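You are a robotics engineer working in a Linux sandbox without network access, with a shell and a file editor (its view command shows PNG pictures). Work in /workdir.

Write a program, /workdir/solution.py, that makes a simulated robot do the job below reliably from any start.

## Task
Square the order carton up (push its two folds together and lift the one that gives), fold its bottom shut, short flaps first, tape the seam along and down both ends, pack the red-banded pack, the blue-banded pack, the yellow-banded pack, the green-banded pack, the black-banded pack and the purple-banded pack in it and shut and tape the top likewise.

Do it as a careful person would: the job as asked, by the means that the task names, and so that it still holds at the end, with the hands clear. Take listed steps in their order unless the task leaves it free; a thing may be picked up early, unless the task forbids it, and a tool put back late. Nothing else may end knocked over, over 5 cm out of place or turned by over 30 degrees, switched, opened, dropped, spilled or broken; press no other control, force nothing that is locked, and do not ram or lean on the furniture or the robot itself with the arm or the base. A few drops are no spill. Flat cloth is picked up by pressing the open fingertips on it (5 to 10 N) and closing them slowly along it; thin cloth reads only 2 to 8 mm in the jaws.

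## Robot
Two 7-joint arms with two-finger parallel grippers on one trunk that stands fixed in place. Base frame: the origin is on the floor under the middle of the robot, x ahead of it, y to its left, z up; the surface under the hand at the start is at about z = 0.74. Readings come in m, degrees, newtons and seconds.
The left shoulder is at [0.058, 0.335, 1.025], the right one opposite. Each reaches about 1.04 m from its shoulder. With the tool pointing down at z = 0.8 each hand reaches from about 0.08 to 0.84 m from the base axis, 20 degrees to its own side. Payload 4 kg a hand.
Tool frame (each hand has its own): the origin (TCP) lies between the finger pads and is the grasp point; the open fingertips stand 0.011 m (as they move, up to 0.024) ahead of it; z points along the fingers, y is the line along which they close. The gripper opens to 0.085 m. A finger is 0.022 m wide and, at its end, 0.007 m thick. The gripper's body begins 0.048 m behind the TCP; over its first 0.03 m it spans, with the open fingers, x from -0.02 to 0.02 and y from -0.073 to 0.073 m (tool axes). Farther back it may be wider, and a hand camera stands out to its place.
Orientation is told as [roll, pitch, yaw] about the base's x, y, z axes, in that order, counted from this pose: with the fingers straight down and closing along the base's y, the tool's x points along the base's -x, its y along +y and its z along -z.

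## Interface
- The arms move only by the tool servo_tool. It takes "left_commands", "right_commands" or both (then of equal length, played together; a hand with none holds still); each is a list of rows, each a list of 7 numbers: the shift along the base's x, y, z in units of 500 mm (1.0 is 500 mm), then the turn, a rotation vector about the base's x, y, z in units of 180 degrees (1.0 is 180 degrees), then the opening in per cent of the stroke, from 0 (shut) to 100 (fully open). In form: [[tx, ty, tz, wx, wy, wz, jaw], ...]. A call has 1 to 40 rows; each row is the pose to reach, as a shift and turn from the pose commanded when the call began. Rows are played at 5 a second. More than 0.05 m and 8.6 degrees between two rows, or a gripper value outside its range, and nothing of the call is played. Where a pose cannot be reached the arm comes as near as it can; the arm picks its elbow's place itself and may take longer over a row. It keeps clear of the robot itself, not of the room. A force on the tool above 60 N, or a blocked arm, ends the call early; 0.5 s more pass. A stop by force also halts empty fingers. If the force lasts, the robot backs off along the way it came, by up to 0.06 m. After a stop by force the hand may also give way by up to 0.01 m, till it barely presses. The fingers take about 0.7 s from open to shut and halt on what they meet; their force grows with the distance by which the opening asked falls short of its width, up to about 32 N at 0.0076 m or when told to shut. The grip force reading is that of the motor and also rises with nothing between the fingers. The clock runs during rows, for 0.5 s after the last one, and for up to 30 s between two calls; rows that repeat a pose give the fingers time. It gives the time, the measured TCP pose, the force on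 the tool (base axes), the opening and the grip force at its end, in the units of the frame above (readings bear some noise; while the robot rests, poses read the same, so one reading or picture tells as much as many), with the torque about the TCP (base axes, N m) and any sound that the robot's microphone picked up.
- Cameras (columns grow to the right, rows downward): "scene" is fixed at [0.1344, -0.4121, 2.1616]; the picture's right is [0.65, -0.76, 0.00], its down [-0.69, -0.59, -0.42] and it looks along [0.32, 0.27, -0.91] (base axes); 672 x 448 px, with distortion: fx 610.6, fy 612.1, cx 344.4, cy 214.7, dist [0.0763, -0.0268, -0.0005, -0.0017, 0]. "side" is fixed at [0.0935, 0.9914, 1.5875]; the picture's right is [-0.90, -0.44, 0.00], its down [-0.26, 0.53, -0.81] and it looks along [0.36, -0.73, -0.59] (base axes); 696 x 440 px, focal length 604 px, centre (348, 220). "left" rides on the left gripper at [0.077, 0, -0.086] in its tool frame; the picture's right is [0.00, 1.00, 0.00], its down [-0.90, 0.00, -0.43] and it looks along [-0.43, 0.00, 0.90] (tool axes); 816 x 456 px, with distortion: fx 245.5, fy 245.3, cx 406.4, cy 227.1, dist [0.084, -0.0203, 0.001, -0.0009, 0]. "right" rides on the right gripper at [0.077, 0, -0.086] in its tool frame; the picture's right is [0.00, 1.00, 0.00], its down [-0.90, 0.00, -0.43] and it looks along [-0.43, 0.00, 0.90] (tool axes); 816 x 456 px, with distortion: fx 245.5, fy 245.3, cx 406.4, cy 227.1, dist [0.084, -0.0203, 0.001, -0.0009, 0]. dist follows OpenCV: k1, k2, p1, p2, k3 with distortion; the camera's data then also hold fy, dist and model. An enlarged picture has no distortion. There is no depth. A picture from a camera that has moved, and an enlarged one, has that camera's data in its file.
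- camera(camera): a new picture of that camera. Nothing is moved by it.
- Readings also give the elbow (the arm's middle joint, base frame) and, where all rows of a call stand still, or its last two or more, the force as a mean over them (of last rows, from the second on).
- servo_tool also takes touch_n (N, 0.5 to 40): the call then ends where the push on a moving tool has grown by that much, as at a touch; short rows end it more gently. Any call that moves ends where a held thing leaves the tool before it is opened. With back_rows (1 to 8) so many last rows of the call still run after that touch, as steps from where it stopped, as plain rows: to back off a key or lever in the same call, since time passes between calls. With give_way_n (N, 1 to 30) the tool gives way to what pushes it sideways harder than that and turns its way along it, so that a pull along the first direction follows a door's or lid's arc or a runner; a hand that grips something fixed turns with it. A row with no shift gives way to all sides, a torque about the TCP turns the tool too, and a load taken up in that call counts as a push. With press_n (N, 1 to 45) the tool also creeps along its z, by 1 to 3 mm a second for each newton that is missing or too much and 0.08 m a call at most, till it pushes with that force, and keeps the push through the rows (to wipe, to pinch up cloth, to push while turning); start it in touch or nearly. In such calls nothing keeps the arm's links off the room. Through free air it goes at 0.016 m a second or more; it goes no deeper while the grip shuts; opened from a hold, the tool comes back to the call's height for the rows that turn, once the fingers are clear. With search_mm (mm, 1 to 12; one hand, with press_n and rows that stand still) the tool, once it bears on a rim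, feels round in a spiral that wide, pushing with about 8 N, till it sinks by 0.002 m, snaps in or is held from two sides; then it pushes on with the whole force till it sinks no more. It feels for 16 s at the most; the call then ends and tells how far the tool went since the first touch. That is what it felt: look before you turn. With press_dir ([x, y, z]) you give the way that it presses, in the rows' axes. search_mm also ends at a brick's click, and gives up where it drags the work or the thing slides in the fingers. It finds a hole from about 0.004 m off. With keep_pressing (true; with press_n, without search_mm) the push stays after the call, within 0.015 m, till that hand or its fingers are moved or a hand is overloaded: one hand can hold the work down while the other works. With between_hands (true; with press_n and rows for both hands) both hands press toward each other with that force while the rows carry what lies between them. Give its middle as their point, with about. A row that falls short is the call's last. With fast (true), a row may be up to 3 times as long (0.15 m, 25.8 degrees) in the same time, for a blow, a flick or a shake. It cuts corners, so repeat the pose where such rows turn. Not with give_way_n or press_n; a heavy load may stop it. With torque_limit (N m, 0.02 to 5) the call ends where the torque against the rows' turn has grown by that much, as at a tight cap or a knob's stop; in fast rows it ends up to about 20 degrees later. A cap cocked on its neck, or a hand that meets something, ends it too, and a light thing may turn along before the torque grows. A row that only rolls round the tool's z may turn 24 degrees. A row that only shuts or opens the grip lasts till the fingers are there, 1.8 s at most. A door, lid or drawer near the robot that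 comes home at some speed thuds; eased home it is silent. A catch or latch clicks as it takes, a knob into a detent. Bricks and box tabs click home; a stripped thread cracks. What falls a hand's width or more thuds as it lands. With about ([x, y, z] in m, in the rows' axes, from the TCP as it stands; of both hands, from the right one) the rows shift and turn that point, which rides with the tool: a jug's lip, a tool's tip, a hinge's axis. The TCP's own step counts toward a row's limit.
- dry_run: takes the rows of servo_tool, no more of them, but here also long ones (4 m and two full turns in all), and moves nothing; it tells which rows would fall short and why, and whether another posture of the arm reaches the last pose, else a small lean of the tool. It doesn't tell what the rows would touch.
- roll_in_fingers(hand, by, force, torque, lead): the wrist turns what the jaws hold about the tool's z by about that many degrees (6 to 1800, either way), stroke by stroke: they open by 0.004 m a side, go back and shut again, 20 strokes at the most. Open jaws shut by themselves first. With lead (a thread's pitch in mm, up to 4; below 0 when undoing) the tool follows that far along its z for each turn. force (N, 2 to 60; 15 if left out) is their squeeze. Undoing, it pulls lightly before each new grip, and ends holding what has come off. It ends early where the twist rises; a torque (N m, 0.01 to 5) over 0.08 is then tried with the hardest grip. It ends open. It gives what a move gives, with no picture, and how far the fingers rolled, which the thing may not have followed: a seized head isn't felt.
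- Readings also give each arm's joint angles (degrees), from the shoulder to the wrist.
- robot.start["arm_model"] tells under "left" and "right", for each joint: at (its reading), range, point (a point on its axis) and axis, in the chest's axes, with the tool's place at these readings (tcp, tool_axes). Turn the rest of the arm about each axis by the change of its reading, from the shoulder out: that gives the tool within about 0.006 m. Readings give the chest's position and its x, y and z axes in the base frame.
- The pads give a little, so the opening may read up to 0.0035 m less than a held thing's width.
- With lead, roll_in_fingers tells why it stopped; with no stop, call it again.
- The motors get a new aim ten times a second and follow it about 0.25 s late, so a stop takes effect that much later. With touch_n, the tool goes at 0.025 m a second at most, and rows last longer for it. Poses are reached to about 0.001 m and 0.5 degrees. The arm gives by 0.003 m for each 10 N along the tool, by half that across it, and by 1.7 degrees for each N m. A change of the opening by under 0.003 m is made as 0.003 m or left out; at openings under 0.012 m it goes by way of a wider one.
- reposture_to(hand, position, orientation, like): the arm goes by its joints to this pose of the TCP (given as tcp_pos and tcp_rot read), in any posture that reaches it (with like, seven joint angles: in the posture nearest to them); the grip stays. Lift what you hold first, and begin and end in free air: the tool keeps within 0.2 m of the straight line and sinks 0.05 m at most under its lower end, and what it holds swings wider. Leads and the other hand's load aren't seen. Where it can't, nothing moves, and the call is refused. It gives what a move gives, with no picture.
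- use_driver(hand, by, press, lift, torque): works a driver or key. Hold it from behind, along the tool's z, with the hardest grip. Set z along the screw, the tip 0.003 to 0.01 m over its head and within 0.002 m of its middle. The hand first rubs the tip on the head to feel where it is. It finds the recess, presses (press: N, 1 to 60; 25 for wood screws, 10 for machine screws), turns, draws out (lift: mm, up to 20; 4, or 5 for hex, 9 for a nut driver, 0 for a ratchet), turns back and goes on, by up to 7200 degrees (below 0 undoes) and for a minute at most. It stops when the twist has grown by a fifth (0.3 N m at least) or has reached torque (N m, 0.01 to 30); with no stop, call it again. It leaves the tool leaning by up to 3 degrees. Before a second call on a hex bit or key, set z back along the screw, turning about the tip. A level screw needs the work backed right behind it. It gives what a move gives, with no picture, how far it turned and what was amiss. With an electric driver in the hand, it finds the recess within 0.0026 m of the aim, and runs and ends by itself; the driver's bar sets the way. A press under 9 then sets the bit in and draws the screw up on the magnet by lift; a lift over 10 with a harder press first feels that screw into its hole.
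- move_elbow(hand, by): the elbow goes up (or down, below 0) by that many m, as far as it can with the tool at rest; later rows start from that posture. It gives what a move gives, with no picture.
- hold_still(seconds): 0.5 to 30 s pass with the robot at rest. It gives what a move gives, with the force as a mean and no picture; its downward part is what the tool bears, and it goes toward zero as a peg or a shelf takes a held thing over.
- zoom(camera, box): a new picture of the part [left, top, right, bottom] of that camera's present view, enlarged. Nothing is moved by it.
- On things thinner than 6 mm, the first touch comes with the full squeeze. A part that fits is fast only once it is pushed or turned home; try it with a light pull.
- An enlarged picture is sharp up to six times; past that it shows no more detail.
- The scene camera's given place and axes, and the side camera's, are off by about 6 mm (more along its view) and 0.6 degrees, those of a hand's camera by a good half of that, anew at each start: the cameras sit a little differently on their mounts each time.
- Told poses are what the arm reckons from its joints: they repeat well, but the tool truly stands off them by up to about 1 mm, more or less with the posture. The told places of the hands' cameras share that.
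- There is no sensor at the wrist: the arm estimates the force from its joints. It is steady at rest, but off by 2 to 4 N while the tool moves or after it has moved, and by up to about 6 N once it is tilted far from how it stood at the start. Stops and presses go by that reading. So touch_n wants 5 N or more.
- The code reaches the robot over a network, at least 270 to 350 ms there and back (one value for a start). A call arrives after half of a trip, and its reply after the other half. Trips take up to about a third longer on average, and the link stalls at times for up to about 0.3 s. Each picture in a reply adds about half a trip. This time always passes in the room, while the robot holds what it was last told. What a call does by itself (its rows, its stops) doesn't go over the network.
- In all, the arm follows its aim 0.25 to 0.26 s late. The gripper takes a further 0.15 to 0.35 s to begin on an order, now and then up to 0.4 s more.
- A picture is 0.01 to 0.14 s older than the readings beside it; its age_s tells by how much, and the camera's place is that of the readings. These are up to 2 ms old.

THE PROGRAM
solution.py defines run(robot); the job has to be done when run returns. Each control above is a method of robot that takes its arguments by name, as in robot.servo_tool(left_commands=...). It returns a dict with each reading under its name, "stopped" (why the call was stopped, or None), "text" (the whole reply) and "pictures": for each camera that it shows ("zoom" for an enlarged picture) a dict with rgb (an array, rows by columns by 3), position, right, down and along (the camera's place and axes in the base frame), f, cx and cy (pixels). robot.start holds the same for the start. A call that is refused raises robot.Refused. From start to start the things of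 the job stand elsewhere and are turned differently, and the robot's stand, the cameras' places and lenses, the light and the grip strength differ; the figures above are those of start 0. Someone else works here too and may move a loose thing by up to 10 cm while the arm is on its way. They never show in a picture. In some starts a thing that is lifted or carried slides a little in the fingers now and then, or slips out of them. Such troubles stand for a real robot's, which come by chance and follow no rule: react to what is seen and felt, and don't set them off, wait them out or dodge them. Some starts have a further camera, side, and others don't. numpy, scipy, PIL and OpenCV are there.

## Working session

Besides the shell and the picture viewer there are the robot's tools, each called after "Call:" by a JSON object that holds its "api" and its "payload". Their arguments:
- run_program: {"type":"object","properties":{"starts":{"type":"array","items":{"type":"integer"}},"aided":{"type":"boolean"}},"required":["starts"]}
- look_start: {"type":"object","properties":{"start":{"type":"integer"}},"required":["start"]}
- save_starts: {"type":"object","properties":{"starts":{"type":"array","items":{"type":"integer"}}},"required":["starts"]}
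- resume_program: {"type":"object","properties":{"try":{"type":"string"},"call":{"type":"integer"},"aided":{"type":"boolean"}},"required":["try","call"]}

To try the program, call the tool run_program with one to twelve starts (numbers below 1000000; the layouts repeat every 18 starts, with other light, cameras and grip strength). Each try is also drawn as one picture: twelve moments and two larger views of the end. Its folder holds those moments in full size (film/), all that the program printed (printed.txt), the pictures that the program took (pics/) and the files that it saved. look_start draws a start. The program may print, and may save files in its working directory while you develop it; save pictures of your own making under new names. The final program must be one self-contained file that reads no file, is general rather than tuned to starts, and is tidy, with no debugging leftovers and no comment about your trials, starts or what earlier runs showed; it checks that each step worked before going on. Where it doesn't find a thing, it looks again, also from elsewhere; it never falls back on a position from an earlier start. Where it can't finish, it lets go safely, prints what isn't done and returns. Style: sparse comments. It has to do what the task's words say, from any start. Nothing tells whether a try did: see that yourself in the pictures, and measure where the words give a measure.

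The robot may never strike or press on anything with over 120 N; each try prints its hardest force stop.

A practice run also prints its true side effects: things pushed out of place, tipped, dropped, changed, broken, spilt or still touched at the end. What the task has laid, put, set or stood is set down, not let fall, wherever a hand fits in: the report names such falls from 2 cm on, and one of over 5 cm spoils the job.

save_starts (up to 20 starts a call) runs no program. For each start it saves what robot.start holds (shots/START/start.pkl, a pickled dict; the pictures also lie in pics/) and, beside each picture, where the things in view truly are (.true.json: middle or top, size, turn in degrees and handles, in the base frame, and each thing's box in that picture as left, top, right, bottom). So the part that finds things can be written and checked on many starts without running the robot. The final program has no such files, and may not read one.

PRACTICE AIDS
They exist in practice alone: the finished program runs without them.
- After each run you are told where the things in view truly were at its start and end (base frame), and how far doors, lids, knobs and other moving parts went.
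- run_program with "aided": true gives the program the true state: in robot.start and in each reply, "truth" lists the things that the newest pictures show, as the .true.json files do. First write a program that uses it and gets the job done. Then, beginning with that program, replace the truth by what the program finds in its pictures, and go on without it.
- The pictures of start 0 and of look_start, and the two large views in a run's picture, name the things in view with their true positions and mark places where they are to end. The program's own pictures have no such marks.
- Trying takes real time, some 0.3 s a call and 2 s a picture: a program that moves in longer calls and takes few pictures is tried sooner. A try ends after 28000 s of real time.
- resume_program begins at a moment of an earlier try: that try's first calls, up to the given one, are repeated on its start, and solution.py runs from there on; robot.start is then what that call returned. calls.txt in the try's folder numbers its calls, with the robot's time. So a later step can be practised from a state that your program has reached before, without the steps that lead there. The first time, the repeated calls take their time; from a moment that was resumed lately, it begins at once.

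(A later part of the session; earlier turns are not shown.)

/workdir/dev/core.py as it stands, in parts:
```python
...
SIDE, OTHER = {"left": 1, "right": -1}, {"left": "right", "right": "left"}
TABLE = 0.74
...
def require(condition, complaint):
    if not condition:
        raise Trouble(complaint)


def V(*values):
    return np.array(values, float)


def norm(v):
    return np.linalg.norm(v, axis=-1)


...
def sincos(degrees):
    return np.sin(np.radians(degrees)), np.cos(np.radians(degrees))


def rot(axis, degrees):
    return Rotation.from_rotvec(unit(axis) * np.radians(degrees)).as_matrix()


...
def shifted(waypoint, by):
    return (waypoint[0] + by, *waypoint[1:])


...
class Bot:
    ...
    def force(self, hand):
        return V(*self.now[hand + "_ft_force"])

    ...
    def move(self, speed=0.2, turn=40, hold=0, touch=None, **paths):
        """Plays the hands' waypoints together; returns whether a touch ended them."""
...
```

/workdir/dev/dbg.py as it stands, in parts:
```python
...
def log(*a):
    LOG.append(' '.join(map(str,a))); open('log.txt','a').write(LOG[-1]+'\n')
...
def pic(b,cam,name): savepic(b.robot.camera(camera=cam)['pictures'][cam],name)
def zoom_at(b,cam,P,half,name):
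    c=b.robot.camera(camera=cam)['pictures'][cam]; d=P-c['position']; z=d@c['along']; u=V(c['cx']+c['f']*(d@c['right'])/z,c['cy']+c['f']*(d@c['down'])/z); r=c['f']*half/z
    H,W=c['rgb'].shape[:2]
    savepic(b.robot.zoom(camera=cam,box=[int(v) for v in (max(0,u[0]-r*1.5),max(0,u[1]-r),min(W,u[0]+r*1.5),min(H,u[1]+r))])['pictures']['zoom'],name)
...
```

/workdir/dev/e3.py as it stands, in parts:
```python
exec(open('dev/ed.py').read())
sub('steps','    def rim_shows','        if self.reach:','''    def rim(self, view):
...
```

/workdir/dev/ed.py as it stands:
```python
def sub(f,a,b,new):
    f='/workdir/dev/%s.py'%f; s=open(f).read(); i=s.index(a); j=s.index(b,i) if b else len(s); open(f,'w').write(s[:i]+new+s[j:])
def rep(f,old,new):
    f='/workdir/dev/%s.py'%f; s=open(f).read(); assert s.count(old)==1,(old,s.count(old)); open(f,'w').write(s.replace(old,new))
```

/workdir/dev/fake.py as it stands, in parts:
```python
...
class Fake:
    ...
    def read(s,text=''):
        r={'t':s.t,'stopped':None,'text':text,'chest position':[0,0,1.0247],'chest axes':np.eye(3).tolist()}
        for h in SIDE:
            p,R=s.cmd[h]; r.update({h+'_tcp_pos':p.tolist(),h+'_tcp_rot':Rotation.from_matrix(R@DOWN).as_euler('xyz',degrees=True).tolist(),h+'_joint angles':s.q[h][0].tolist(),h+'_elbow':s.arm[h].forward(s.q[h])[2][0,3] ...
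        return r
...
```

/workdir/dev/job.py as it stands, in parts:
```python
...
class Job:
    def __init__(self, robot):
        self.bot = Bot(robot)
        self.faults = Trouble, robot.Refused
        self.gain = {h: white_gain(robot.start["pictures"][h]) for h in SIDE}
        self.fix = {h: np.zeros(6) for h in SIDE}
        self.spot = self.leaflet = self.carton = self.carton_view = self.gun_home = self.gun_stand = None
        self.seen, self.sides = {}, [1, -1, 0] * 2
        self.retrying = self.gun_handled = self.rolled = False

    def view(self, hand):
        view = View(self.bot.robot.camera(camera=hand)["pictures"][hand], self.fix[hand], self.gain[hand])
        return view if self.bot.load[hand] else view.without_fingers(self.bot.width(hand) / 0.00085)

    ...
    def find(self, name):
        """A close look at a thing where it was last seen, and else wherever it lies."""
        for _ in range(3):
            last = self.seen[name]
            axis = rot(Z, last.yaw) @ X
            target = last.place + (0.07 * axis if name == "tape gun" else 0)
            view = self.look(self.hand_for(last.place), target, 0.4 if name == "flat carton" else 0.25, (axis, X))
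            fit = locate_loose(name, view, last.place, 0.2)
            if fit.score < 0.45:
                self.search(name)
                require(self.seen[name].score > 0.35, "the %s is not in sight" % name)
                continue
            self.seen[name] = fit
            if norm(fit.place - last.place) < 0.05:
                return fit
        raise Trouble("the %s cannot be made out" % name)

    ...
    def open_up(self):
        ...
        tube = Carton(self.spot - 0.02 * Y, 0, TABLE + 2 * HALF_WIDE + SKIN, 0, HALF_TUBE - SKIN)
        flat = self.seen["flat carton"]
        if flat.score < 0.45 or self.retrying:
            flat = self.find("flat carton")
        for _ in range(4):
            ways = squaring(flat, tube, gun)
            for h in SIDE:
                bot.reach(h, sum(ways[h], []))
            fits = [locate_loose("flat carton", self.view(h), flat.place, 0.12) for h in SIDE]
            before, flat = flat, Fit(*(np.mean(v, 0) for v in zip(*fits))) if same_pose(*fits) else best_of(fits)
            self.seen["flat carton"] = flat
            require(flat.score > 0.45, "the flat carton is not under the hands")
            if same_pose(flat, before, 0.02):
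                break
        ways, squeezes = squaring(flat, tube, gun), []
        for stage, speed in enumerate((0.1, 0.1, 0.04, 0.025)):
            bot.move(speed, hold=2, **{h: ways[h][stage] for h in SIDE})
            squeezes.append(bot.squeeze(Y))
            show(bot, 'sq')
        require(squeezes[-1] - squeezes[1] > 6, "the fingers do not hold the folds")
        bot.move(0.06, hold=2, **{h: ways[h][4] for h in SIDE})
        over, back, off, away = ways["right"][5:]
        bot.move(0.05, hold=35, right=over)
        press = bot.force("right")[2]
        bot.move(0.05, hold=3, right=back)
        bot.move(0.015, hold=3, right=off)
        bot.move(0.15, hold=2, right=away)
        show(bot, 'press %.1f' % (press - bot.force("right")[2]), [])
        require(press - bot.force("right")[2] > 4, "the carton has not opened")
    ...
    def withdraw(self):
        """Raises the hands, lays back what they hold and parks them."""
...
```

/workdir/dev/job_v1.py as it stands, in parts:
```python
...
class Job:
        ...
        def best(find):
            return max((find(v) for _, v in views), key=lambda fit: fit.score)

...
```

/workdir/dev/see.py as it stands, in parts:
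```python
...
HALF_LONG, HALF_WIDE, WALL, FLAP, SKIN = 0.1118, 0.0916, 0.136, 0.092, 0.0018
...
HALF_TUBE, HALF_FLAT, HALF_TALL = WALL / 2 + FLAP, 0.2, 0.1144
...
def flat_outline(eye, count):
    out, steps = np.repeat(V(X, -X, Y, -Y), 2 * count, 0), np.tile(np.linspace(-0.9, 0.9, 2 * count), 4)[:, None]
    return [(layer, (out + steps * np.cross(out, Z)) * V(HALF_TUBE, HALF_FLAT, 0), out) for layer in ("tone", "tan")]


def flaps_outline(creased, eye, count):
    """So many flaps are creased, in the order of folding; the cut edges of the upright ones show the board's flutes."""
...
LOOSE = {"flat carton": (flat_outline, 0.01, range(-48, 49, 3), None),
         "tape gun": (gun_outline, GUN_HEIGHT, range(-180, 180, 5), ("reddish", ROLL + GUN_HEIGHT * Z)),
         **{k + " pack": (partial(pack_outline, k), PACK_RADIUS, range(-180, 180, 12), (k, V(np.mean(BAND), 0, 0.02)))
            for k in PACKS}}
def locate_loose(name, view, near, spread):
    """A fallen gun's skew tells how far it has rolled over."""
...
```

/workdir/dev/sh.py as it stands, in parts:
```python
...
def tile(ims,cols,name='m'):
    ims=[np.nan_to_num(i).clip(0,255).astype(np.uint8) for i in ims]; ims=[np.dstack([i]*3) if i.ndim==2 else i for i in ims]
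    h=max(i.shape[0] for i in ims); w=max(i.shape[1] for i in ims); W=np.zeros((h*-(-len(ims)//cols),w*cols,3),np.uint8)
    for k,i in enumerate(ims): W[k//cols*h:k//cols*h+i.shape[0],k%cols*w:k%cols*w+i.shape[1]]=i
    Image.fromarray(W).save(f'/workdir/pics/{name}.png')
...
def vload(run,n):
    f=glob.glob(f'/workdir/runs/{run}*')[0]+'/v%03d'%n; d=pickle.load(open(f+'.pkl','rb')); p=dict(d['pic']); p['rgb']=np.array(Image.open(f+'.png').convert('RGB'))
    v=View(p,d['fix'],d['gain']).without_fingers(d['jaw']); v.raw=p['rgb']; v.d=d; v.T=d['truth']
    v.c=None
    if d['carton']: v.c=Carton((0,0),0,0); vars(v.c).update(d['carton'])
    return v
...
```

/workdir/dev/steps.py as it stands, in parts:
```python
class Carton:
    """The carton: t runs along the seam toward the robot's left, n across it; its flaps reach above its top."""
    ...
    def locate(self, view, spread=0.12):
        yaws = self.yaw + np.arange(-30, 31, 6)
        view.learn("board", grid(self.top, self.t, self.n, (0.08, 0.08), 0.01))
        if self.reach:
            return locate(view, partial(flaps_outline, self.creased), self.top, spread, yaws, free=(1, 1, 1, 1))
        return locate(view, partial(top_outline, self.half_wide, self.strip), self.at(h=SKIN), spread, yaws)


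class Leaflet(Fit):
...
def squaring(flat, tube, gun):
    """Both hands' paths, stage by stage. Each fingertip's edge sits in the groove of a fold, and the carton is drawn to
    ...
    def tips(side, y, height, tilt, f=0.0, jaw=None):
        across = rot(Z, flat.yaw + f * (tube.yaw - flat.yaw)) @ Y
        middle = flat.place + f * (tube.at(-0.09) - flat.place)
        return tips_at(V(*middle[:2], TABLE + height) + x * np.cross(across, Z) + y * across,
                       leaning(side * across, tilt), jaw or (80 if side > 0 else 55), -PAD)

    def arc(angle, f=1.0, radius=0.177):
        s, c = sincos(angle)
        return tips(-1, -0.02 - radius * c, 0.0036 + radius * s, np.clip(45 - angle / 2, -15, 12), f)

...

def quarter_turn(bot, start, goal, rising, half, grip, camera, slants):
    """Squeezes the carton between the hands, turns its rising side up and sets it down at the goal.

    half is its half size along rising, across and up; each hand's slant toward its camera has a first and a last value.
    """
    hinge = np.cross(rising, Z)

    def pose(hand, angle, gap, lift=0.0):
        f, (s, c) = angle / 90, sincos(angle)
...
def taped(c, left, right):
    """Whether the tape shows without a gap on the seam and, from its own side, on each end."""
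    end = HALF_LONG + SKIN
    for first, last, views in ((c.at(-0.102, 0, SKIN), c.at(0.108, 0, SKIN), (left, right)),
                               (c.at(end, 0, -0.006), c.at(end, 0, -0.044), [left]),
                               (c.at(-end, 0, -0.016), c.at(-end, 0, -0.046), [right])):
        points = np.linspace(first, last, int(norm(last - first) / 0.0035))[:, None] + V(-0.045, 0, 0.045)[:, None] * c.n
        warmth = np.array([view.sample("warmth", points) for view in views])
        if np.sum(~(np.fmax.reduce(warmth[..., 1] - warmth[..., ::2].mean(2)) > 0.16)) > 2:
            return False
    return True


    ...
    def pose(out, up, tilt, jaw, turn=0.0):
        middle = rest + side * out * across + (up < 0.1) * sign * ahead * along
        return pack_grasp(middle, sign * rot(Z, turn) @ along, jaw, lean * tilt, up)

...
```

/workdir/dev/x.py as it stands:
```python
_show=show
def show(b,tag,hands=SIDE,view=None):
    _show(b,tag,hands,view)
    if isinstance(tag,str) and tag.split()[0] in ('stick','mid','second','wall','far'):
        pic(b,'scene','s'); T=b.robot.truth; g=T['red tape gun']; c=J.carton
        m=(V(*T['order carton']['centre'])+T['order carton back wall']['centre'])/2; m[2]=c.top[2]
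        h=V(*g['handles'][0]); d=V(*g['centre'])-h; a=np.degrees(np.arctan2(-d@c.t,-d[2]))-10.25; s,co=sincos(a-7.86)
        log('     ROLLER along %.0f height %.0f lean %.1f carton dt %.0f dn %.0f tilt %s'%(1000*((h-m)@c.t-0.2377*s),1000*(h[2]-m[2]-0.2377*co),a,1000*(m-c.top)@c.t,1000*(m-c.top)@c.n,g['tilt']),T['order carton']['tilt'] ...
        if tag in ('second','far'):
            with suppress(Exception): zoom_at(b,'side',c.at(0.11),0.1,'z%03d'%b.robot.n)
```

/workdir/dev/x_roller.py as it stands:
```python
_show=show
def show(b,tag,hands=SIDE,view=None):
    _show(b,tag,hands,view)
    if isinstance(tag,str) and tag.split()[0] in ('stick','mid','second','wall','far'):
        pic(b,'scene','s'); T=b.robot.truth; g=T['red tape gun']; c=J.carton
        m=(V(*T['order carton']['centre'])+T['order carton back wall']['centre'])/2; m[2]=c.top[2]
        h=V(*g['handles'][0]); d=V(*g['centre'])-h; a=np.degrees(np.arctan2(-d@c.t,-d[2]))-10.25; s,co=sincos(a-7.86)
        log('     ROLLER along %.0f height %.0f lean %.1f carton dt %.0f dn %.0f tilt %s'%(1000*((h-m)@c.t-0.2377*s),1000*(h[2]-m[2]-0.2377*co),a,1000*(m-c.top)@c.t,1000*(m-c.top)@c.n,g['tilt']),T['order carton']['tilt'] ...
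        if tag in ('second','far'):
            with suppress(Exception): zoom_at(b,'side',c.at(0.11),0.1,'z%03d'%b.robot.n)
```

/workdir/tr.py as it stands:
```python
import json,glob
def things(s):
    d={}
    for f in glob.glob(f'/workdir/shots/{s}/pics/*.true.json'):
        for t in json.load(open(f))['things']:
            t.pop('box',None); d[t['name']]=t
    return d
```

```bash
cd /workdir
python3 - <<'E'
exec(open('dev/ed.py').read())
rep('steps',"> 0.16)) > 2","> 0.13)) > 2")
E
cat >> dev/x.py <<'E'
def wl(b,tag):
    pic(b,'scene','s'); T=b.robot.truth; show(b,'%s y%.0f a%.0f'%(tag,1000*T['order carton']['centre'][1],T['order carton left wall']['now']))
def exp(j,first):
    b=j.bot; tube = Carton(j.spot - 0.02 * Y, 0, TABLE + 2 * HALF_WIDE + SKIN, 0, HALF_TUBE - SKIN)
    flat=j.seen['flat carton']; flat=flat._replace(place=V(0.5465,0.0075,flat.place[2]),yaw=5.4)
    ways=squaring(flat,tube,j.seen['tape gun']); b.aim={h:ways[h][3][-1] for h in SIDE}; log(b.aim['right'][0],b.aim['left'][0])
    L,R=ways['left'][4],ways['right'][4]
    for i in range(10):
        b.move(0.06,hold=2,left=L[i],right=R[min(i,7)]); wl(b,i)
        if i in (4,5,6,7): zoom_at(b,'scene',b.pose('right')[0],0.05,'z%d'%i)
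        if i==7: zoom_at(b,'scene',tube.top,0.2,'z8')
E
./mk2 084_start240 1
```

```text
== 1 square the carton #20 t53
```

Call:
{"api": "resume_program", "payload": {"try": "084_start240", "call": 28, "aided": true}}

```text
start 240: the program ran to its end; ended at 125 s after 30 calls; force stops 0; side effects: order carton right is still touched; order carton back is still touched; picture: runs/085_start240/film.png
truly, at the start (base frame, m): order carton middle [0.535, 0.097, 0.742], turned -85.0 degrees; red-banded pack middle [0.404, 0.358, 0.765], turned 6.0 degrees; order carton inside top [0.473, 0.091, 0.833], turned -85.0 degrees; blue-banded pack middle [0.492, 0.326, 0.765], turned 0.0 degrees; yellow-banded pack middle [0.575, 0.322, 0.765], turned 2.0 degrees; green-banded pack middle [0.707, 0.309, 0.765], turned -2.0 degrees; black-banded pack middle [0.472, -0.497, 0.765], turned 95.0 degrees; purple-banded pack middle [0.758, -0.469, 0.765], turned 72.0 degrees; order carton back bottom flap middle [0.438, -0.093, 0.752], turned to 0.0 degrees (shut 90.0, open 0.0); order carton back wall middle [0.552, -0.082, 0.752], turned to 178.0 degrees (shut 90.0, open 0.0); order carton left bottom flap middle [0.423, 0.107, 0.749], turned to 0.0 degrees (shut 90.0, open 0.0); order carton left wall middle [0.533, 0.117, 0.749], turned to 2.0 degrees (shut 90.0, open 0.0); order carton front bottom flap middle [0.421, 0.086, 0.742], turned to 0.0 degrees (shut 90.0, open 0.0); order carton back top flap middle [0.665, -0.072, 0.752], turned to 0.0 degrees (shut 90.0, open 0.0); order carton left top flap middle [0.642, 0.127, 0.749], turned to 0.0 degrees (shut 90.0, open 0.0); red tape gun middle [0.588, -0.32, 0.769], turned -2.0 degrees
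truly, at the end (base frame, m): order carton middle [0.578, -0.007, 0.742], turned -90.0 degrees; red-banded pack middle [0.404, 0.358, 0.765], turned 6.0 degrees; order carton inside top [0.516, -0.007, 0.833], turned -90.0 degrees; blue-banded pack middle [0.492, 0.326, 0.765], turned 0.0 degrees; yellow-banded pack middle [0.575, 0.332, 0.765], turned 1.0 degrees; green-banded pack middle [0.707, 0.309, 0.765], turned -2.0 degrees; black-banded pack middle [0.472, -0.497, 0.765], turned 95.0 degrees; purple-banded pack middle [0.758, -0.469, 0.765], turned 72.0 degrees; order carton right wall middle [0.578, -0.112, 0.834], turned to 94.1 degrees (shut 90.0, open 0.0); order carton back wall middle [0.578, 0.006, 0.925], turned to 85.9 degrees (shut 90.0, open 0.0); order carton right top flap middle [0.688, -0.112, 0.833], turned to -0.0 degrees (shut 90.0, open 0.0); order carton right bottom flap middle [0.468, -0.113, 0.833], turned to -0.0 degrees (shut 90.0, open 0.0); order carton back top flap middle [0.692, 0.006, 0.925], turned to 0.0 degrees (shut 90.0, open 0.0); order carton back bottom flap middle [0.464, 0.006, 0.925], turned to 0.0 degrees (shut 90.0, open 0.0); order carton left wall middle [0.578, 0.111, 0.833], turned to 94.1 degrees (shut 90.0, open 0.0); order carton front top flap middle [0.692, -0.007, 0.742], turned to 0.1 degrees (shut 90.0, open 0.0)
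truly, parts that move: order carton back bottom flap turns from 90 (shut) to 0 (open) degrees: 0 at the start, 0 to 0 on the way, 0 at the end; order carton back wall turns from 90 (shut) to 0 (open) degrees: 178 at the start, 85.9 to 178 on the way, 85.9 at the end; order carton left bottom flap turns from 90 (shut) to 0 (open) degrees: 0 at the start, 0 to 0 on the way, 0 at the end; order carton left wall turns from 90 (shut) to 0 (open) degrees: 2 at the start, 2 to 94.1 on the way, 94.1 at the end; order carton front bottom flap turns from 90 (shut) to 0 (open) degrees: 0 at the start, 0 to 0 on the way, 0 at the end; order carton back top flap turns from 90 (shut) to 0 (open) degrees: 0 at the start, 0 to 0 on the way, 0 at the end; order carton left top flap turns from 90 (shut) to 0 (open) degrees: 0 at the start, 0 to 0 on the way, 0 at the end; order carton front top flap turns from 90 (shut) to 0 (open) degrees: 0 at the start, 0 to 0.1 on the way, 0.1 at the end
```

```bash
cd /workdir && ./lg 085_start240 | cut -c1-150; ./pv 085_start240 0.6 3 z4 z5 z6 z7 z8
```

```text
--- 085_start240
[ 0.5652 -0.1908 0.8167] [0.5279 0.2042 0.7584]
0 y101 a22 #22 | l [526 224 758] F[ 0.7 2.6 -2.1] w68 | r [ 565 -186 846] F[ 0.7 -5.2 -0.2] w47
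1 y91 a31 #24 | l [532 216 758] F[ 0.7 5.2 -2.7] w68 | r [ 566 -183 867] F[ 0.3 -6. 0.3] w47
 moved #25 order ca [0.548, 0.073, 0.742] -86.0 0
2 y73 a43 #26 | l [543 197 758] F[-0.1 4. -3.4] w68 | r [ 568 -183 886] F[ 1.6 -4. -0.3] w47
 moved #27 order ca [0.558, 0.053, 0.742] -88.0 0
3 y53 a52 #28 | l [556 179 758] F[ 0.5 4.5 -0.8] w68 | r [ 572 -182 904] F[-0.7 -5.1 1.1] w48
 moved #29 order ca [0.569, 0.033, 0.742] -89.0 0
4 y33 a61 #30 | l [569 159 758] F[ 0.7 3.9 -0.3] w68 | r [ 576 -179 920] F[-0.2 -3.9 2.3] w48
 moved #33 order ca [0.577, 0.017, 0.742] -90.0 0
5 y17 a70 #34 | l [581 143 758] F[ 2.4 1.9 -0.1] w68 | r [ 580 -168 933] F[ 0. -3.8 1.8] w48
6 y16 a79 #38 | l [581 144 758] F[ 1.4 4.3 -1.3] w68 | r [ 581 -142 940] F[ 0.7 -6.7 2.8] w48
 moved #41 order ca [0.579, -0.007, 0.742] -90.0 0
7 y-7 a92 #42 | l [582 146 759] F[ 1.3 10.2 -0.7] w68 | r [ 581 -120 945] F[ 0.1 -6.7 5.5] w47
8 y-7 a94 #48 | l [580 170 813] F[ 1.1 -1.5 -0.1] w68 | r [ 581 -116 945] F[ 0.2 -2.3 3.6] w47
9 y-7 a94 #50 | l [580 339 975] F[ 0.5 -0.9 0.9] w68 | r [ 581 -116 945] F[ 0.2 -2.2 3.6] w47
```

View /workdir/pics/m.png

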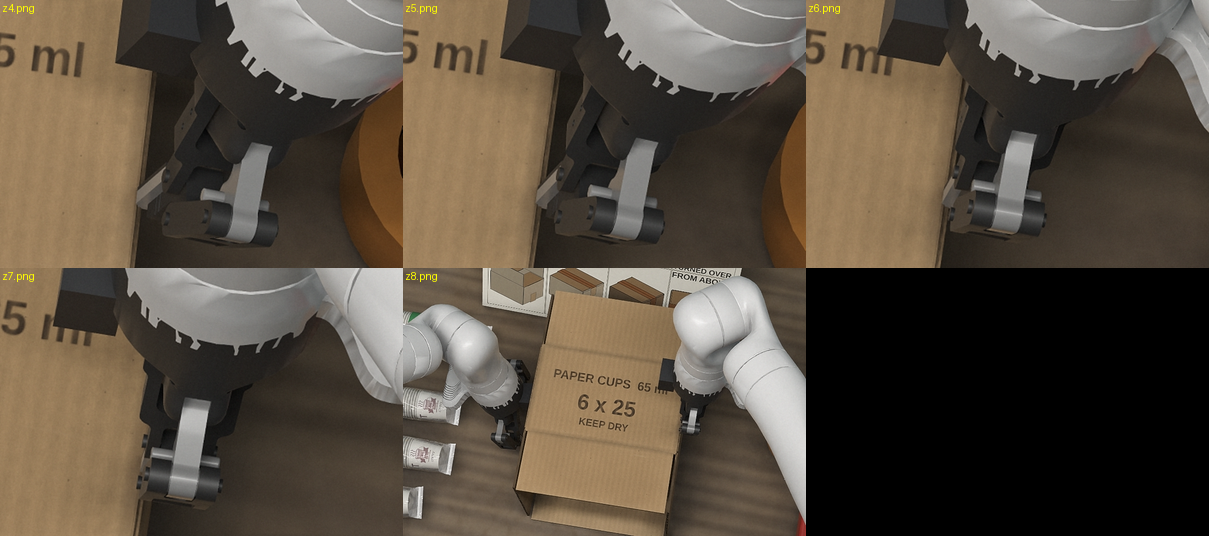

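```bash
cd /workdir && cp dev/x_roller.py dev/x.py; sed -n '/^def agreement/,/^def mount_errors/p' dev/see.py | head -120; sed -n '/^def flat_outline/,/^def [a-z_]*(/p;/^def top_outline/,/^def [a-z_]*(/p;/^def edges/,/^def [a-z_]*(/p' dev/see.py; grep -n "^def \|^class \|^[A-Z]" dev/see.py | cut -c1-110
```

```text
def agreement(view, outline, poses, z, gap):
    """How sharply the picture changes across each part of the outline, 0 to 1, for poses (x, y, yaw, skew)."""
    (s, c), (s2, c2) = sincos(poses[:, 2:3] + poses[:, 3:]), sincos(poses[:, 2:3])
    axes = np.stack([c * X + s * Y, c2 * Y - s2 * X, 0 * c + Z], 1)
    places = np.c_[poses[:, :2], np.full(len(poses), z)][:, None]
    scores = []
    for layer, points, normals in outline(((view.place - places) * axes).sum(2), 4 if gap > 0.006 else 16):
        def across(offset):
            return view.sample(layer, places + (points + offset * normals) @ axes)

        if layer == "flutes":
            line = np.max([across(f * gap) * (1 - 0.6 * abs(f)) for f in (-0.8, -0.4, 0, 0.4, 0.8)], 0)
            change = 1 - np.minimum(across(-0.015), across(0.015)) / line
        else:
            change = across(-gap) - across(gap)
            if layer in CONTRAST:
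                change = np.tanh(CONTRAST[layer] * (norm(change) if layer == "tone" else change))
        expected = np.isfinite(points[..., 0]).sum(-1)
        scores.append(np.nansum(change, 1) / np.maximum(np.isfinite(change).sum(1), 0.5 * expected + 0.5))
    return np.array(scores)


def locate(view, outline, near, spread, yaws, seed=None, free=(1, 1, 1, 0)):
    """The pose of a thing within the spread of a place; a seed (colour, point of the thing) narrows the search."""
    places = grid(near, X, Y, np.broadcast_to(spread, 2), 0.01)
    anchor = 0 * X
    if seed:
        anchor = seed[1]
        places = places[view.sample(seed[0], places + anchor * Z) > 0.6]
    poses = np.vstack([np.c_[(p - rot(Z, yaw) @ anchor)[:, :2], np.tile((yaw, 0), (len(p), 1))]
                       for yaw in yaws for p in [places.reshape(-1, 3)]])
    if not len(poses):
        return Fit(near, 0, 0, 0)
    scores = np.concatenate([agreement(view, outline, part, near[2], 0.01).mean(0)
                             for part in np.array_split(poses, len(poses) // 4000 + 1)])
    moves = np.unique((np.indices((3,) * 4).reshape(4, -1).T - 1) * V(1, 1, 500, 500) * free, axis=0)
    fits = []
    for _ in range(3):
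        pose = poses[scores.argmax()]
        scores[(norm(poses[:, :2] - pose[:2]) < 0.015) & (abs(wrap(poses[:, 2] - pose[2])) < 20)] = -1
        for gap in np.repeat((0.008, 0.005, 0.003, 0.002), 4):
            near_by = np.vstack([pose + gap * f * moves for f in (0.5, 0.12)])
            pose = near_by[agreement(view, outline, near_by, near[2], gap).mean(0).argmax()]
        parts = agreement(view, outline, pose[None], near[2], 0.004)
        fits.append(Fit(V(*pose[:2], near[2]), *pose[2:], (parts.mean() + parts.min()) / 2))
    return best_of(fits)


def best_of(fits):
    return max(fits, key=lambda fit: fit.score)


def same_pose(a, b, shift=0.015, turn=10):
    return norm((a.place - b.place)[:2]) < shift and abs(wrap(a.yaw - b.yaw)) < turn


def agreed(fits):
    """The fit that the others bear out best."""
    return max(fits, key=lambda a: a.score + sum(b.score ** 3 for b in fits if same_pose(a, b)))


# Things that lie on the table: outline, height of its origin, yaws to try and seed.
LOOSE = {"flat carton": (flat_outline, 0.01, range(-48, 49, 3), None),
         "tape gun": (gun_outline, GUN_HEIGHT, range(-180, 180, 5), ("reddish", ROLL + GUN_HEIGHT * Z)),
         **{k + " pack": (partial(pack_outline, k), PACK_RADIUS, range(-180, 180, 12), (k, V(np.mean(BAND), 0, 0.02)))
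            for k in PACKS}}


def locate_loose(name, view, near, spread):
    """A fallen gun's skew tells how far it has rolled over."""
    outline, height, yaws, seed = LOOSE[name]
    near = V(*near[:2], TABLE + height)
    fits = [locate(view, outline, near, spread, yaws, seed)]
    if name == "tape gun" and fits[0].score < 0.45:
        fits += [locate(view, partial(fallen_gun_outline, roll), near, spread, yaws, ("red", 0 * X))._replace(skew=roll)
                 for roll in (90, 180)]
    return best_of(fits)


def table_side(view):
    """The y of the wooden table's right edge, where a wall stands."""
    points = grid(V(0.61, -0.62, TABLE), Y, X, (0.22, 0.11), 0.005)
    warm = np.nan_to_num(view.sample("warmth", points)) > 0.1
    return points[(warm.mean(1) > 0.3).argmax(), 0, 1]


def table_front(views):
    points = grid(V(0.38, 0.05, TABLE), X, Y, (0.18, 0.55), 0.005)
    drops = [v.sample("tan", points + 0.008 * X) - v.sample("tan", points - 0.008 * X) for v in views]
    return points[np.median(np.nan_to_num(np.fmin.reduce(drops)), 1).argmax(), 0, 0]


def white_gain(picture):
    rgb = picture["rgb"].reshape(-1, 3)
    return 0.75 / np.median(rgb[rgb.min(1) >= np.percentile(rgb.min(1), 98.5)], 0)


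def mount_errors(views):
def top_outline(half_wide, strip, eye, count):
    """The carton's closed top, with tape along that share of it. The far end of the bare tube is out of sight."""
    steps, half = np.linspace(-0.92, 0.92, 2 * count)[:, None], V(half_wide, HALF_LONG - SKIN, 0)
    edges = [((out + steps * np.cross(out, Z)) * half, 2 * out) for out in (Y, -Y, -X, X)]
    edges += [(0.024 * out + (strip * (steps + 1) - 1) * half * Y, -4 * out) for out in (X, -X)]
    edges += [(half * Y + 0.016 * steps * X, 2 * Y)] * (strip < 1)
    return [("board", *edge) for edge in edges[:None if strip else 3]]


def flat_outline(eye, count):
def flat_outline(eye, count):
    out, steps = np.repeat(V(X, -X, Y, -Y), 2 * count, 0), np.tile(np.linspace(-0.9, 0.9, 2 * count), 4)[:, None]
    return [(layer, (out + steps * np.cross(out, Z)) * V(HALF_TUBE, HALF_FLAT, 0), out) for layer in ("tone", "tan")]


def flaps_outline(creased, eye, count):
4:HALF_LONG, HALF_WIDE, WALL, FLAP, SKIN = 0.1118, 0.0916, 0.136, 0.092, 0.0018
5:SHORT_DROP, SPRUNG = 0.004, 0.07
6:BOTTOM_UP, UPRIGHT = TABLE + 0.227, TABLE + 0.138
7:HALF_TUBE, HALF_FLAT, HALF_TALL = WALL / 2 + FLAP, 0.2, 0.1144
10:PACKS = ("red", "blue", "yellow", "green", "black", "purple")
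11:PACK_RADIUS, PACK_HALF, BAND = 0.0255, 0.0845, (-0.0485, -0.016)
14:ROLL, ROLLER = V(0.132, 0.026, 0), V(0.2355, -0.0325, 0)
15:ROLL_RADIUS, HUB_RADIUS, ROLLER_RADIUS = 0.055, 0.037, 0.012
16:GUN_HEIGHT, GUN_GRIP = 0.029, V(0.045, 0, 0.002)
18:EYE = V(0.077, 0, -0.086)
19:FINGER_OUTLINE = V((0.31, 0.1), (0.53, 0.1), (0.85, 0.42), (1.2, 0.44), (1.7, 1), (0, 1), (0, 0.66), (0.47,
21:HUES = {"red": (2, 16, 0.3), "blue": (218, 22, 0.3), "yellow": (53, 14, 0.3), "green": (136, 35, 0.15),
23:CONTRAST = {"tone": 2, "pale": 3, "tan": 3, "board": 2}
25:Fit = namedtuple("Fit", "place yaw skew score")
28:def ramp(values, zero, one):
32:class View:
105:def grid(middle, u, v, half, step):
110:def box_outline(eye, low, high, count):
123:def top_outline(half_wide, strip, eye, count):
132:def flat_outline(eye, count):
137:def flaps_outline(creased, eye, count):
149:def lid_outline(eye, count):
155:def roller_outline(eye, count):
164:def gun_outline(eye, count):
173:def fallen_gun_outline(roll, eye, count):
185:def band_outline(colour, eye, count):
192:def pack_outline(colour, eye, count):
200:def leaflet_outline(eye, count):
206:def agreement(view, outline, poses, z, gap):
228:def locate(view, outline, near, spread, yaws, seed=None, free=(1, 1, 1, 0)):
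254:def best_of(fits):
258:def same_pose(a, b, shift=0.015, turn=10):
262:def agreed(fits):
268:LOOSE = {"flat carton": (flat_outline, 0.01, range(-48, 49, 3), None),
274:def locate_loose(name, view, near, spread):
285:def table_side(view):
292:def table_front(views):
298:def white_gain(picture):
303:def mount_errors(views):
```

```bash
cd /workdir && python3 - <<'E'
exec(open('dev/ed.py').read())
sub('see',"def flat_outline(","def flaps_outline(",'''def flat_outline(eye, count, ajar=0):
    """The flat carton, or the same with its short walls raised by that angle."""
    out, steps = np.repeat(V(X, -X, Y, -Y), 2 * count, 0), np.tile(np.linspace(-0.9, 0.9, 2 * count), 4)[:, None]
    points, (s, c) = (out + steps * np.cross(out, Z)) * V(HALF_TUBE, HALF_FLAT, 0), sincos(ajar)
    points += np.minimum(HALF_FLAT - points[:, 1:2], 2 * (HALF_WIDE - SKIN)) * V(0, 1 - c, s)
    return [(layer, points, out) for layer in ("tone", "tan")]


''')
rep('see','''def locate_loose(name, view, near, spread):
    """A fallen gun's skew tells how far it has rolled over."""''','''def locate_loose(name, view, near, spread, squeezed=False):
    """The skew tells how far a fallen gun has rolled over, or how far the carton stands open once it has been squeezed."""''')
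rep('see','''                 for roll in (90, 180)]
''','''                 for roll in (90, 180)]
    if name == "flat carton" and squeezed:
        fits += [locate(view, partial(outline, ajar=ajar), near, spread, yaws)._replace(skew=ajar) for ajar in range(12, 75, 6)]
''')
rep('job',"self.retrying = self.gun_handled = self.rolled = False","self.retrying = self.squeezed = self.gun_handled = self.rolled = False")
rep('job',"fit = locate_loose(name, view, last.place, 0.2)","fit = locate_loose(name, view, last.place, 0.2, self.squeezed)")
rep('job','''self.view(h), flat.place, 0.12) for h''','''self.view(h), flat.place, 0.12, flat.skew) for h''')
rep('job','''        require(squeezes[-1] - squeezes[1] > 6, "the fingers do not hold the folds")
''','''        require(flat.skew or squeezes[-1] - squeezes[1] > 6, "the fingers do not hold the folds")
        self.squeezed, self.seen["flat carton"] = True, flat._replace(place=self.spot - 0.04 * Y, yaw=0)
''')
sub('steps',"    def arc(angle, f=1.0, radius","def quarter_turn(",'''    def arc(angle, f=1.0, out=0.0):
        (s, c), radius = sincos(angle), out + np.interp(angle, (71, 87, 112, 124), (0.177, 0.1745, 0.1745, 0.177))
        return tips(-1, -0.02 - radius * c, 0.0036 + radius * s, np.clip(45 - angle / 2, -15, 12), f)

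    ajar = flat.skew
    high, inside = 0.2 + 0.002 * ajar, 0.18 + 0.00035 * ajar
    rising = [(a, np.interp(a, (28, 36, 71), (0, 0.12, 1))) for a in (28, 36, 44, 53, 62, 71, 80, 87) if a > ajar + 8]
    if ajar > 15:
        seating = [[shifted(arc(ajar - 8, 0, 0.015), 0.07 * Z)], [arc(ajar - 8, 0, 0.015)], [arc(ajar, 0, 0.002), arc(ajar + 6, 0)]]
    else:
        seating = [[tips(-1, -0.16, 0.08, 6, jaw=100)],
                   [tips(-1, -0.16, 0.025, 6, jaw=100), tips(-1, -0.218, 0.025, 12, jaw=100),
                    tips(-1, -0.218, 0.025, 12), tips(-1, -0.213, 0.01, 12)],
                   [tips(-1, -0.196, 0.01, 12), tips(-1, -0.19, 0.058, 12), tips(-1, -0.184, 0.058, 12)]]
    return {"left": [[tips(1, 0.19, high, 8)], [tips(1, inside, 0.08, 8)],
                     [tips(1, inside, 0.016, 8), *[tips(1, 0.212, 0.015, 8)] * 2, tips(1, 0.212, 0.0038, 8)],
                     [tips(1, 0.196, 0.0038, 8), tips(1, 0.19, 0.0038, 8), tips(1, 0.184, 0.0038, 9.5)][:1 if ajar > 15 else 3],
                     [tips(1, 0.2, 0.005, 10, f) for _, f in rising] + [tips(1, 0.23, 0.06, 15, 1), tips(1, 0.4, 0.22, 10, 1)]],
            "right": [[tips(-1, -0.19, high, 8, jaw=100)], *seating, [arc(a, f) for a, f in rising],
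                      [arc(a) for a in (100, 112, 124, 130, 137)], [arc(a, 1, 0.001) for a in (130, 120, 110, 100, 90)],
                      [arc(90, 1, 0.015)], [arc(90, 1, 0.095)]]}


''')
E
cat > dev/e7.py <<'E'
exec(open('/workdir/dev/sh.py').read())
import time
for run,n,near in (('084_start240',44,V(0.58,0,0)),('084_start240',23,V(0.55,0,0)),('084_start240',24,V(0.55,0,0))):
    v=vload(run,n); g=v.T['order carton']; print('true',V(*g['centre'])+rot(Z,g['yaw'])@X*0.09); t=time.time()
    for a in (0,12,18,24,30,36,42,54,66):
        f=locate(v,partial(flat_outline,ajar=a),V(*near[:2],TABLE+0.01),0.2,range(-48,49,3)); print('  ',a,f.place,round(f.yaw),round(f.score,2))
    print(time.time()-t)
E
python3 dev/e7.py
```

```text
true [ 0.576 -0.008  0.742]
   0 [ 0.502 -0.034  0.75 ] -1 0.4
   12 [ 0.519 -0.009  0.75 ] 2 0.42
   18 [ 0.568 -0.008  0.75 ] 0 0.66
   24 [ 0.574 -0.007  0.75 ] -1 0.71
   30 [ 0.582 -0.006  0.75 ] -1 0.75
   36 [ 0.587 -0.006  0.75 ] -1 0.75
   42 [ 0.562 -0.007  0.75 ] 0 0.75
   54 [ 0.575 -0.007  0.75 ] 0 0.53
   66 [ 0.585 -0.007  0.75 ] 0 0.52
6.592637300491333
true [0.543 0.007 0.742]
   0 [0.548 0.006 0.75 ] 5 0.63
   12 [0.524 0.065 0.75 ] 6 0.5
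   18 [0.528 0.007 0.75 ] 6 0.57
   24 [0.53  0.007 0.75 ] 6 0.56
   30 [0.532 0.007 0.75 ] 6 0.52
   36 [0.537 0.157 0.75 ] 7 0.44
   42 [0.587 0.206 0.75 ] 35 0.38
   54 [0.552 0.009 0.75 ] 5 0.53
   66 [0.553 0.01  0.75 ] 6 0.52
6.979422092437744
true [0.543 0.007 0.742]
   0 [0.545 0.009 0.75 ] 5 0.63
   12 [ 0.526 -0.008  0.75 ] 5 0.6
   18 [ 0.575 -0.014  0.75 ] 6 0.44
   24 [ 0.552 -0.029  0.75 ] 6 0.4
   30 [ 0.565 -0.042  0.75 ] 6 0.43
   36 [ 0.579 -0.057  0.75 ] 6 0.38
   42 [0.535 0.    0.75 ] 6 0.4
   54 [ 0.529 -0.001  0.75 ] 5 0.39
   66 [ 0.572 -0.179  0.75 ] -44 0.3
7.157926082611084
```

```bash
cd /workdir && python3 - <<'E'
exec(open('dev/ed.py').read())
rep('see','''def locate_loose(name''','''def locate_flat(views, near, spread, squeezed):
    """The carton in each view. Once squeezed it may stand ajar, by the skew on which the views agree best."""
    options = [[locate(view, partial(flat_outline, ajar=ajar), near, spread, LOOSE["flat carton"][2])._replace(skew=ajar)
                for view in views] for ajar in [0, *range(12, 75 * squeezed, 6)]]
    return max(options, key=lambda fits: sum(f.score for f in fits) - 8 * min(norm(fits[0].place - fits[-1].place), 0.03))


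def locate_loose(name''')
rep('see','''    """The skew tells how far a fallen gun has rolled over, or how far the carton stands open once it has been squeezed."""''','''    """A fallen gun's skew tells how far it has rolled over."""''')
rep('see','''    if name == "flat carton" and squeezed:
        fits += [locate(view, partial(outline, ajar=ajar), near, spread, yaws)._replace(skew=ajar) for ajar in range(12, 75, 6)]
''','')
rep('see','''    fits = [locate(view, outline, near, spread, yaws, seed)]
''','''    if name == "flat carton":
        return locate_flat([view], near, spread, squeezed)[0]
    fits = [locate(view, outline, near, spread, yaws, seed)]
''')
rep('job','''fits = [locate_loose("flat carton", self.view(h), flat.place, 0.12, flat.skew) for h in SIDE]''','''fits = locate_flat([self.view(h) for h in SIDE], flat.place, 0.12, self.squeezed)''')
rep('steps',"[[shifted(arc(ajar - 8, 0, 0.015), 0.07 * Z)], [arc(ajar - 8, 0, 0.015)], [arc(ajar, 0, 0.002), arc(ajar + 6, 0)]]",
"[[shifted(under, 0.07 * Z)], [under], [arc(ajar - 4, 0, 0.002), arc(ajar + 6, 0)]]")
rep('steps',"""    if ajar > 15:
""","""    if ajar > 15:
        under = shifted(arc(ajar - 11, 0), -0.012 * Y)
""")
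E
cat >> dev/x.py <<'E'
_exp=exp
def exp(j,first):
    j.squeezed=True; j.seen['flat carton']=j.seen['flat carton']._replace(place=j.spot-0.04*Y,yaw=0,score=0); j.bot.robot.n=36; j.withdraw(); _exp(j,first)
E
./mk2 084_start240 1 3
```

```text
== 1 square the carton #20 t53
```

Call:
{"api": "resume_program", "payload": {"try": "084_start240", "call": 36, "aided": true}}

```text
start 240: the program ran to its end; ended at 666 s after 145 calls; force stops 0; side effects: none; picture: runs/086_start240/film.png
truly, at the start (base frame, m): order carton middle [0.535, 0.097, 0.742], turned -85.0 degrees; red-banded pack middle [0.404, 0.358, 0.765], turned 6.0 degrees; order carton inside top [0.473, 0.091, 0.833], turned -85.0 degrees; blue-banded pack middle [0.492, 0.326, 0.765], turned 0.0 degrees; yellow-banded pack middle [0.575, 0.322, 0.765], turned 2.0 degrees; green-banded pack middle [0.707, 0.309, 0.765], turned -2.0 degrees; black-banded pack middle [0.472, -0.497, 0.765], turned 95.0 degrees; purple-banded pack middle [0.758, -0.469, 0.765], turned 72.0 degrees; order carton back bottom flap middle [0.438, -0.093, 0.752], turned to 0.0 degrees (shut 90.0, open 0.0); order carton back wall middle [0.552, -0.082, 0.752], turned to 178.0 degrees (shut 90.0, open 0.0); order carton left bottom flap middle [0.423, 0.107, 0.749], turned to 0.0 degrees (shut 90.0, open 0.0); order carton left wall middle [0.533, 0.117, 0.749], turned to 2.0 degrees (shut 90.0, open 0.0); order carton front bottom flap middle [0.421, 0.086, 0.742], turned to 0.0 degrees (shut 90.0, open 0.0); order carton back top flap middle [0.665, -0.072, 0.752], turned to 0.0 degrees (shut 90.0, open 0.0); order carton left top flap middle [0.642, 0.127, 0.749], turned to 0.0 degrees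 (shut 90.0, open 0.0); red tape gun middle [0.588, -0.32, 0.769], turned -2.0 degrees
truly, at the end (base frame, m): order carton middle [0.584, 0.07, 0.742], turned -90.0 degrees; red-banded pack middle [0.404, 0.358, 0.765], turned 6.0 degrees; order carton inside top [0.522, 0.07, 0.833], turned -90.0 degrees; blue-banded pack middle [0.492, 0.326, 0.765], turned 0.0 degrees; yellow-banded pack middle [0.575, 0.332, 0.765], turned 1.0 degrees; green-banded pack middle [0.707, 0.309, 0.765], turned -2.0 degrees; black-banded pack middle [0.472, -0.497, 0.765], turned 95.0 degrees; purple-banded pack middle [0.758, -0.469, 0.765], turned 72.0 degrees; order carton back bottom flap middle [0.47, -0.069, 0.86], turned to 0.4 degrees (shut 90.0, open 0.0); order carton left bottom flap middle [0.474, 0.112, 0.803], turned to 0.0 degrees (shut 90.0, open 0.0); order carton right bottom flap middle [0.474, -0.111, 0.8], turned to 0.0 degrees (shut 90.0, open 0.0); red tape gun middle [0.588, -0.32, 0.769], turned -2.0 degrees; order carton back wall middle [0.584, -0.069, 0.861], turned to 140.2 degrees (shut 90.0, open 0.0); order carton left wall middle [0.584, 0.112, 0.803], turned to 39.8 degrees (shut 90.0, open 0.0); order carton right wall middle [0.584, -0.111, 0.8], turned to 39.8 degrees (shut 90.0, open 0.0); green hose plug middle [0.425, 0.617, 0.748], turned -180.0 degrees
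truly, parts that move: order carton back bottom flap turns from 90 (shut) to 0 (open) degrees: 0 at the start, 0 to 0.4 on the way, 0.4 at the end; order carton back wall turns from 90 (shut) to 0 (open) degrees: 178 at the start, 133.6 to 178 on the way, 140.2 at the end; order carton left bottom flap turns from 90 (shut) to 0 (open) degrees: 0 at the start, 0 to 0 on the way, 0 at the end; order carton left wall turns from 90 (shut) to 0 (open) degrees: 2 at the start, 2 to 46.4 on the way, 39.8 at the end; order carton front bottom flap turns from 90 (shut) to 0 (open) degrees: 0 at the start, 0 to 1.1 on the way, 1 at the end; order carton back top flap turns from 90 (shut) to 0 (open) degrees: 0 at the start, 0 to 0.3 on the way, 0.3 at the end; order carton left top flap turns from 90 (shut) to 0 (open) degrees: 0 at the start, 0 to 0 on the way, -0 at the end; order carton right wall turns from 90 (shut) to 0 (open) degrees: 17.7 at the start, 17.7 to 46.4 on the way, 39.8 at the end
GAVE UP square the carton
1@42 troubles 6
```

```bash
cd /workdir && ./lg 086_start240 | grep -v " see " | cut -c1-140 | head -42; ./lg 086_start240 | grep " see " | sed -n '13,36p' | awk '{print $4,$5,$6,$7,$8}' | paste - - 
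```

```text
--- 086_start240
== 1 square the carton #42 t138
sq #49 | l [ 566 197 1015] F[ 1.3 -0.2 -0.7] w68 | r [ 562 -209 1009] F[-0.1 0.1 0.1] w85
sq #50 | l [565 197 834] F[ 1.3 1.2 -1.1] w68 | r [ 561 -220 890] F[ 0.2 -0.4 -0.3] w47
sq #51 | l [566 219 758] F[ 3. -0.2 0.1] w68 | r [ 562 -220 820] F[ 0.4 -0.4 0.1] w47
sq #52 | l [566 203 759] F[2. 1.2 0.3] w68 | r [ 561 -185 866] F[ 0.1 -1. -0.4] w47
press 0.5 #59
TROUBLE the carton has not opened square:1328 open_up:1362 require:36
at #60 | l [568 338 974] F[ 0.8 -1.6 -0.4] w68 | r [ 568 -106 1035] F[-1. 0. -0.6] w47
sq #73 | l [ 607 194 1026] F[1.3 0. 0.2] w68 | r [ 609 -211 1020] F[-0.8 -0.3 -0.4] w85
sq #74 | l [607 196 835] F[ 1.9 -1.1 0.6] w68 | r [ 610 -216 907] F[ 0.5 0.1 -0.2] w47
sq #75 | l [606 216 758] F[-0.4 -0.5 0.5] w68 | r [ 610 -216 837] F[-0.1 -0.4 0.2] w47
sq #76 | l [607 200 758] F[ 1.1 -0.3 -0.9] w68 | r [ 610 -175 881] F[ 0.9 -1.7 -1. ] w47
press 0.8 #82
TROUBLE the carton has not opened square:1328 open_up:1362 require:36
at #83 | l [604 338 974] F[ 0.8 -1.7 -1.8] w68 | r [ 604 -106 1035] F[ 0.1 -1.3 -0.4] w47
sq #96 | l [ 543 194 1027] F[ 2.5 -0.9 -1. ] w68 | r [ 544 -211 1021] F[ 0.1 -1.2 0.3] w85
sq #97 | l [543 196 834] F[ 2.9 -0.5 -0.1] w68 | r [ 544 -216 907] F[-0.4 -0.5 -0.6] w47
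sq #98 | l [543 216 758] F[ 0. -1.6 -0.5] w68 | r [ 544 -216 837] F[-0.4 -0.2 -0.2] w47
sq #99 | l [543 200 758] F[-1.7 -0.1 -1.5] w68 | r [ 544 -176 881] F[-0.2 0. -0.6] w47
press 1.3 #105
TROUBLE the carton has not opened square:1328 open_up:1362 require:36
at #106 | l [556 338 974] F[ 1.2 -1. 0.6] w68 | r [ 557 -106 1034] F[ 0.6 -0.3 -0.9] w47
sq #119 | l [ 610 189 1026] F[ 3.2 -1.3 -1.4] w68 | r [ 611 -215 1020] F[-0.3 -0.4 -0.9] w85
sq #120 | l [610 192 834] F[ 1.1 -0.8 -0.2] w68 | r [ 611 -221 906] F[ 0.8 -0.6 0.2] w47
sq #121 | l [610 211 758] F[ 1.1 -0.8 -1.6] w68 | r [ 611 -220 837] F[ 0.7 -0.7 -0.6] w47
sq #122 | l [611 195 759] F[-0.3 1.3 0.5] w68 | r [ 611 -180 881] F[ 0.6 -0.4 -0.2] w47
press 0.3 #128
TROUBLE the carton has not opened square:1328 open_up:1362 require:36
at #129 | l [604 338 974] F[-0.4 0.1 -1.5] w68 | r [ 605 -106 1035] F[-0.3 -0.1 -0.8] w47
sq #142 | l [ 606 188 1026] F[ 1.4 -0.5 0.2] w68 | r [ 607 -216 1020] F[-0.4 -0.9 -0.3] w85
sq #143 | l [606 190 834] F[ 1.3 -1.3 -0.9] w68 | r [ 607 -222 907] F[-0.6 -1.2 0. ] w47
sq #144 | l [607 210 759] F[ 0.2 -1.1 0.7] w68 | r [ 608 -222 837] F[ 0. 0.6 -0.4] w47
sq #145 | l [606 194 758] F[ 1.4 -1.1 -1.1] w68 | r [ 607 -182 880] F[-1.1 -1.5 0.2] w47
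press 1.0 #151
TROUBLE the carton has not opened square:1328 open_up:1362 require:36
at #152 | l [604 338 974] F[ 1.4 -3.1 -0.4] w68 | r [ 605 -106 1035] F[ 1.7 -0.3 -1.2] w47
sq #165 | l [ 606 182 1026] F[ 2. -1.4 -1.4] w68 | r [ 606 -222 1020] F[ 0.5 -0.8 -0.1] w85
sq #166 | l [606 185 835] F[ 1.1 -3.3 -0.7] w68 | r [ 607 -228 907] F[ 0.1 0.3 -0.2] w47
sq #167 | l [606 204 759] F[-0.4 -0.7 -0.8] w68 | r [ 607 -228 837] F[ 0.1 -0.9 -1.4] w47
sq #168 | l [606 188 758] F[-0.7 -0.7 -0.7] w68 | r [ 607 -186 880] F[-0.5 -1. -1.2] w47
press -0.6 #174
[ 0.505 -0.006] 1/0.0 (41)	[0.51 0.055] -3/0.0 (42) 
[ 0.578 -0.006] -0/0.0 (43)	[0.556 0.034] -2/0.0 (45) 
[ 0.577 -0.006] -0/0.0 (48)	[0.563 0.023] -1/0.0 (46) 
[ 0.577 -0.006] -1/0.0 (53)	[0.572 0.008] -1/0.0 (44) 
[ 0.572 -0.005] -0/0.0 (52)	[ 0.579 -0.008] -1/0.0 (64)
[ 0.587 -0.006] -0/0.0 (43)	[ 0.566 -0.024] -1/0.0 (50)
[ 0.564 -0.006] -1/0.0 (41)	[ 0.555 -0.042] -1/0.0 (40)
[ 0.588 -0.006] -1/0.0 (58)	[ 0.547 -0.06 ] -2/0.0
[ 0.563 -0.005] -0/0.0 (53)	[ 0.591 -0.081] -0/0.0 (42)
[ 0.6 -0.006] -0/0.0 (50)	[ 0.532 -0.101] -1/0.0 (45)
[ 0.577 -0.006] -0/0.0 (48)	[ 0.599 -0.011] -0/0.0 (46)
[ 0.561 -0.006] -1/0.0 (48)	[ 0.604 -0.011] -0/0.0 (46)
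```

```bash
cd /workdir
grep -A2 "^def tip_length" dev/core.py; cp dev/x_roller.py dev/x.py; cat >> dev/x.py <<'E'
def wl(b,tag):
    pic(b,'scene','s'); T=b.robot.truth; log(tag,'y%.0f a%.1f'%(1000*T['order carton']['centre'][1],T['order carton left wall']['now']),'dz %.1f'%(1000*(b.pose('right')[0]-b.aim['right'][0])[2]),b.force('right'),b.force('left'))
def exp(j,first):
    b=j.bot; tube = Carton(j.spot - 0.02 * Y, 0, TABLE + 2 * HALF_WIDE + SKIN, 0, HALF_TUBE - SKIN)
    flat=j.seen['flat carton']; flat=flat._replace(place=V(0.576,-0.007,flat.place[2]),yaw=-0.7,skew=30)
    ways=squaring(flat,tube,j.seen['tape gun']); b.aim={h:(*b.pose(h),ways[h][3][-1][2]) for h in SIDE}; log(b.aim['right'][0],ways['right'][3][-1][0])
    L,R=ways['left'][4],ways['right'][4]
    b.move(0.06,hold=3,left=L[:-3],right=R[:-1]); wl(b,'80')
    up=V(0,-0.174,0.985); base=shifted(R[-2],0.0014*up)
    for out in np.arange(0,0.0095,0.001):
        b.move(0.02,hold=3,right=shifted(base,out*up)); wl(b,'out %.1f'%(1000*out))
        b.move(0.02,hold=3,right=shifted(base,-0.002*up)); wl(b,'      press')
E
./mk2 086_start240 1
```

```text
def tip_length(jaw):
    return 0.0245 - 0.05715 * (1 - np.sqrt(1 - ((jaw * 0.000425 - 0.005) / 0.05715) ** 2))

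== 1 square the carton #42 t138
```

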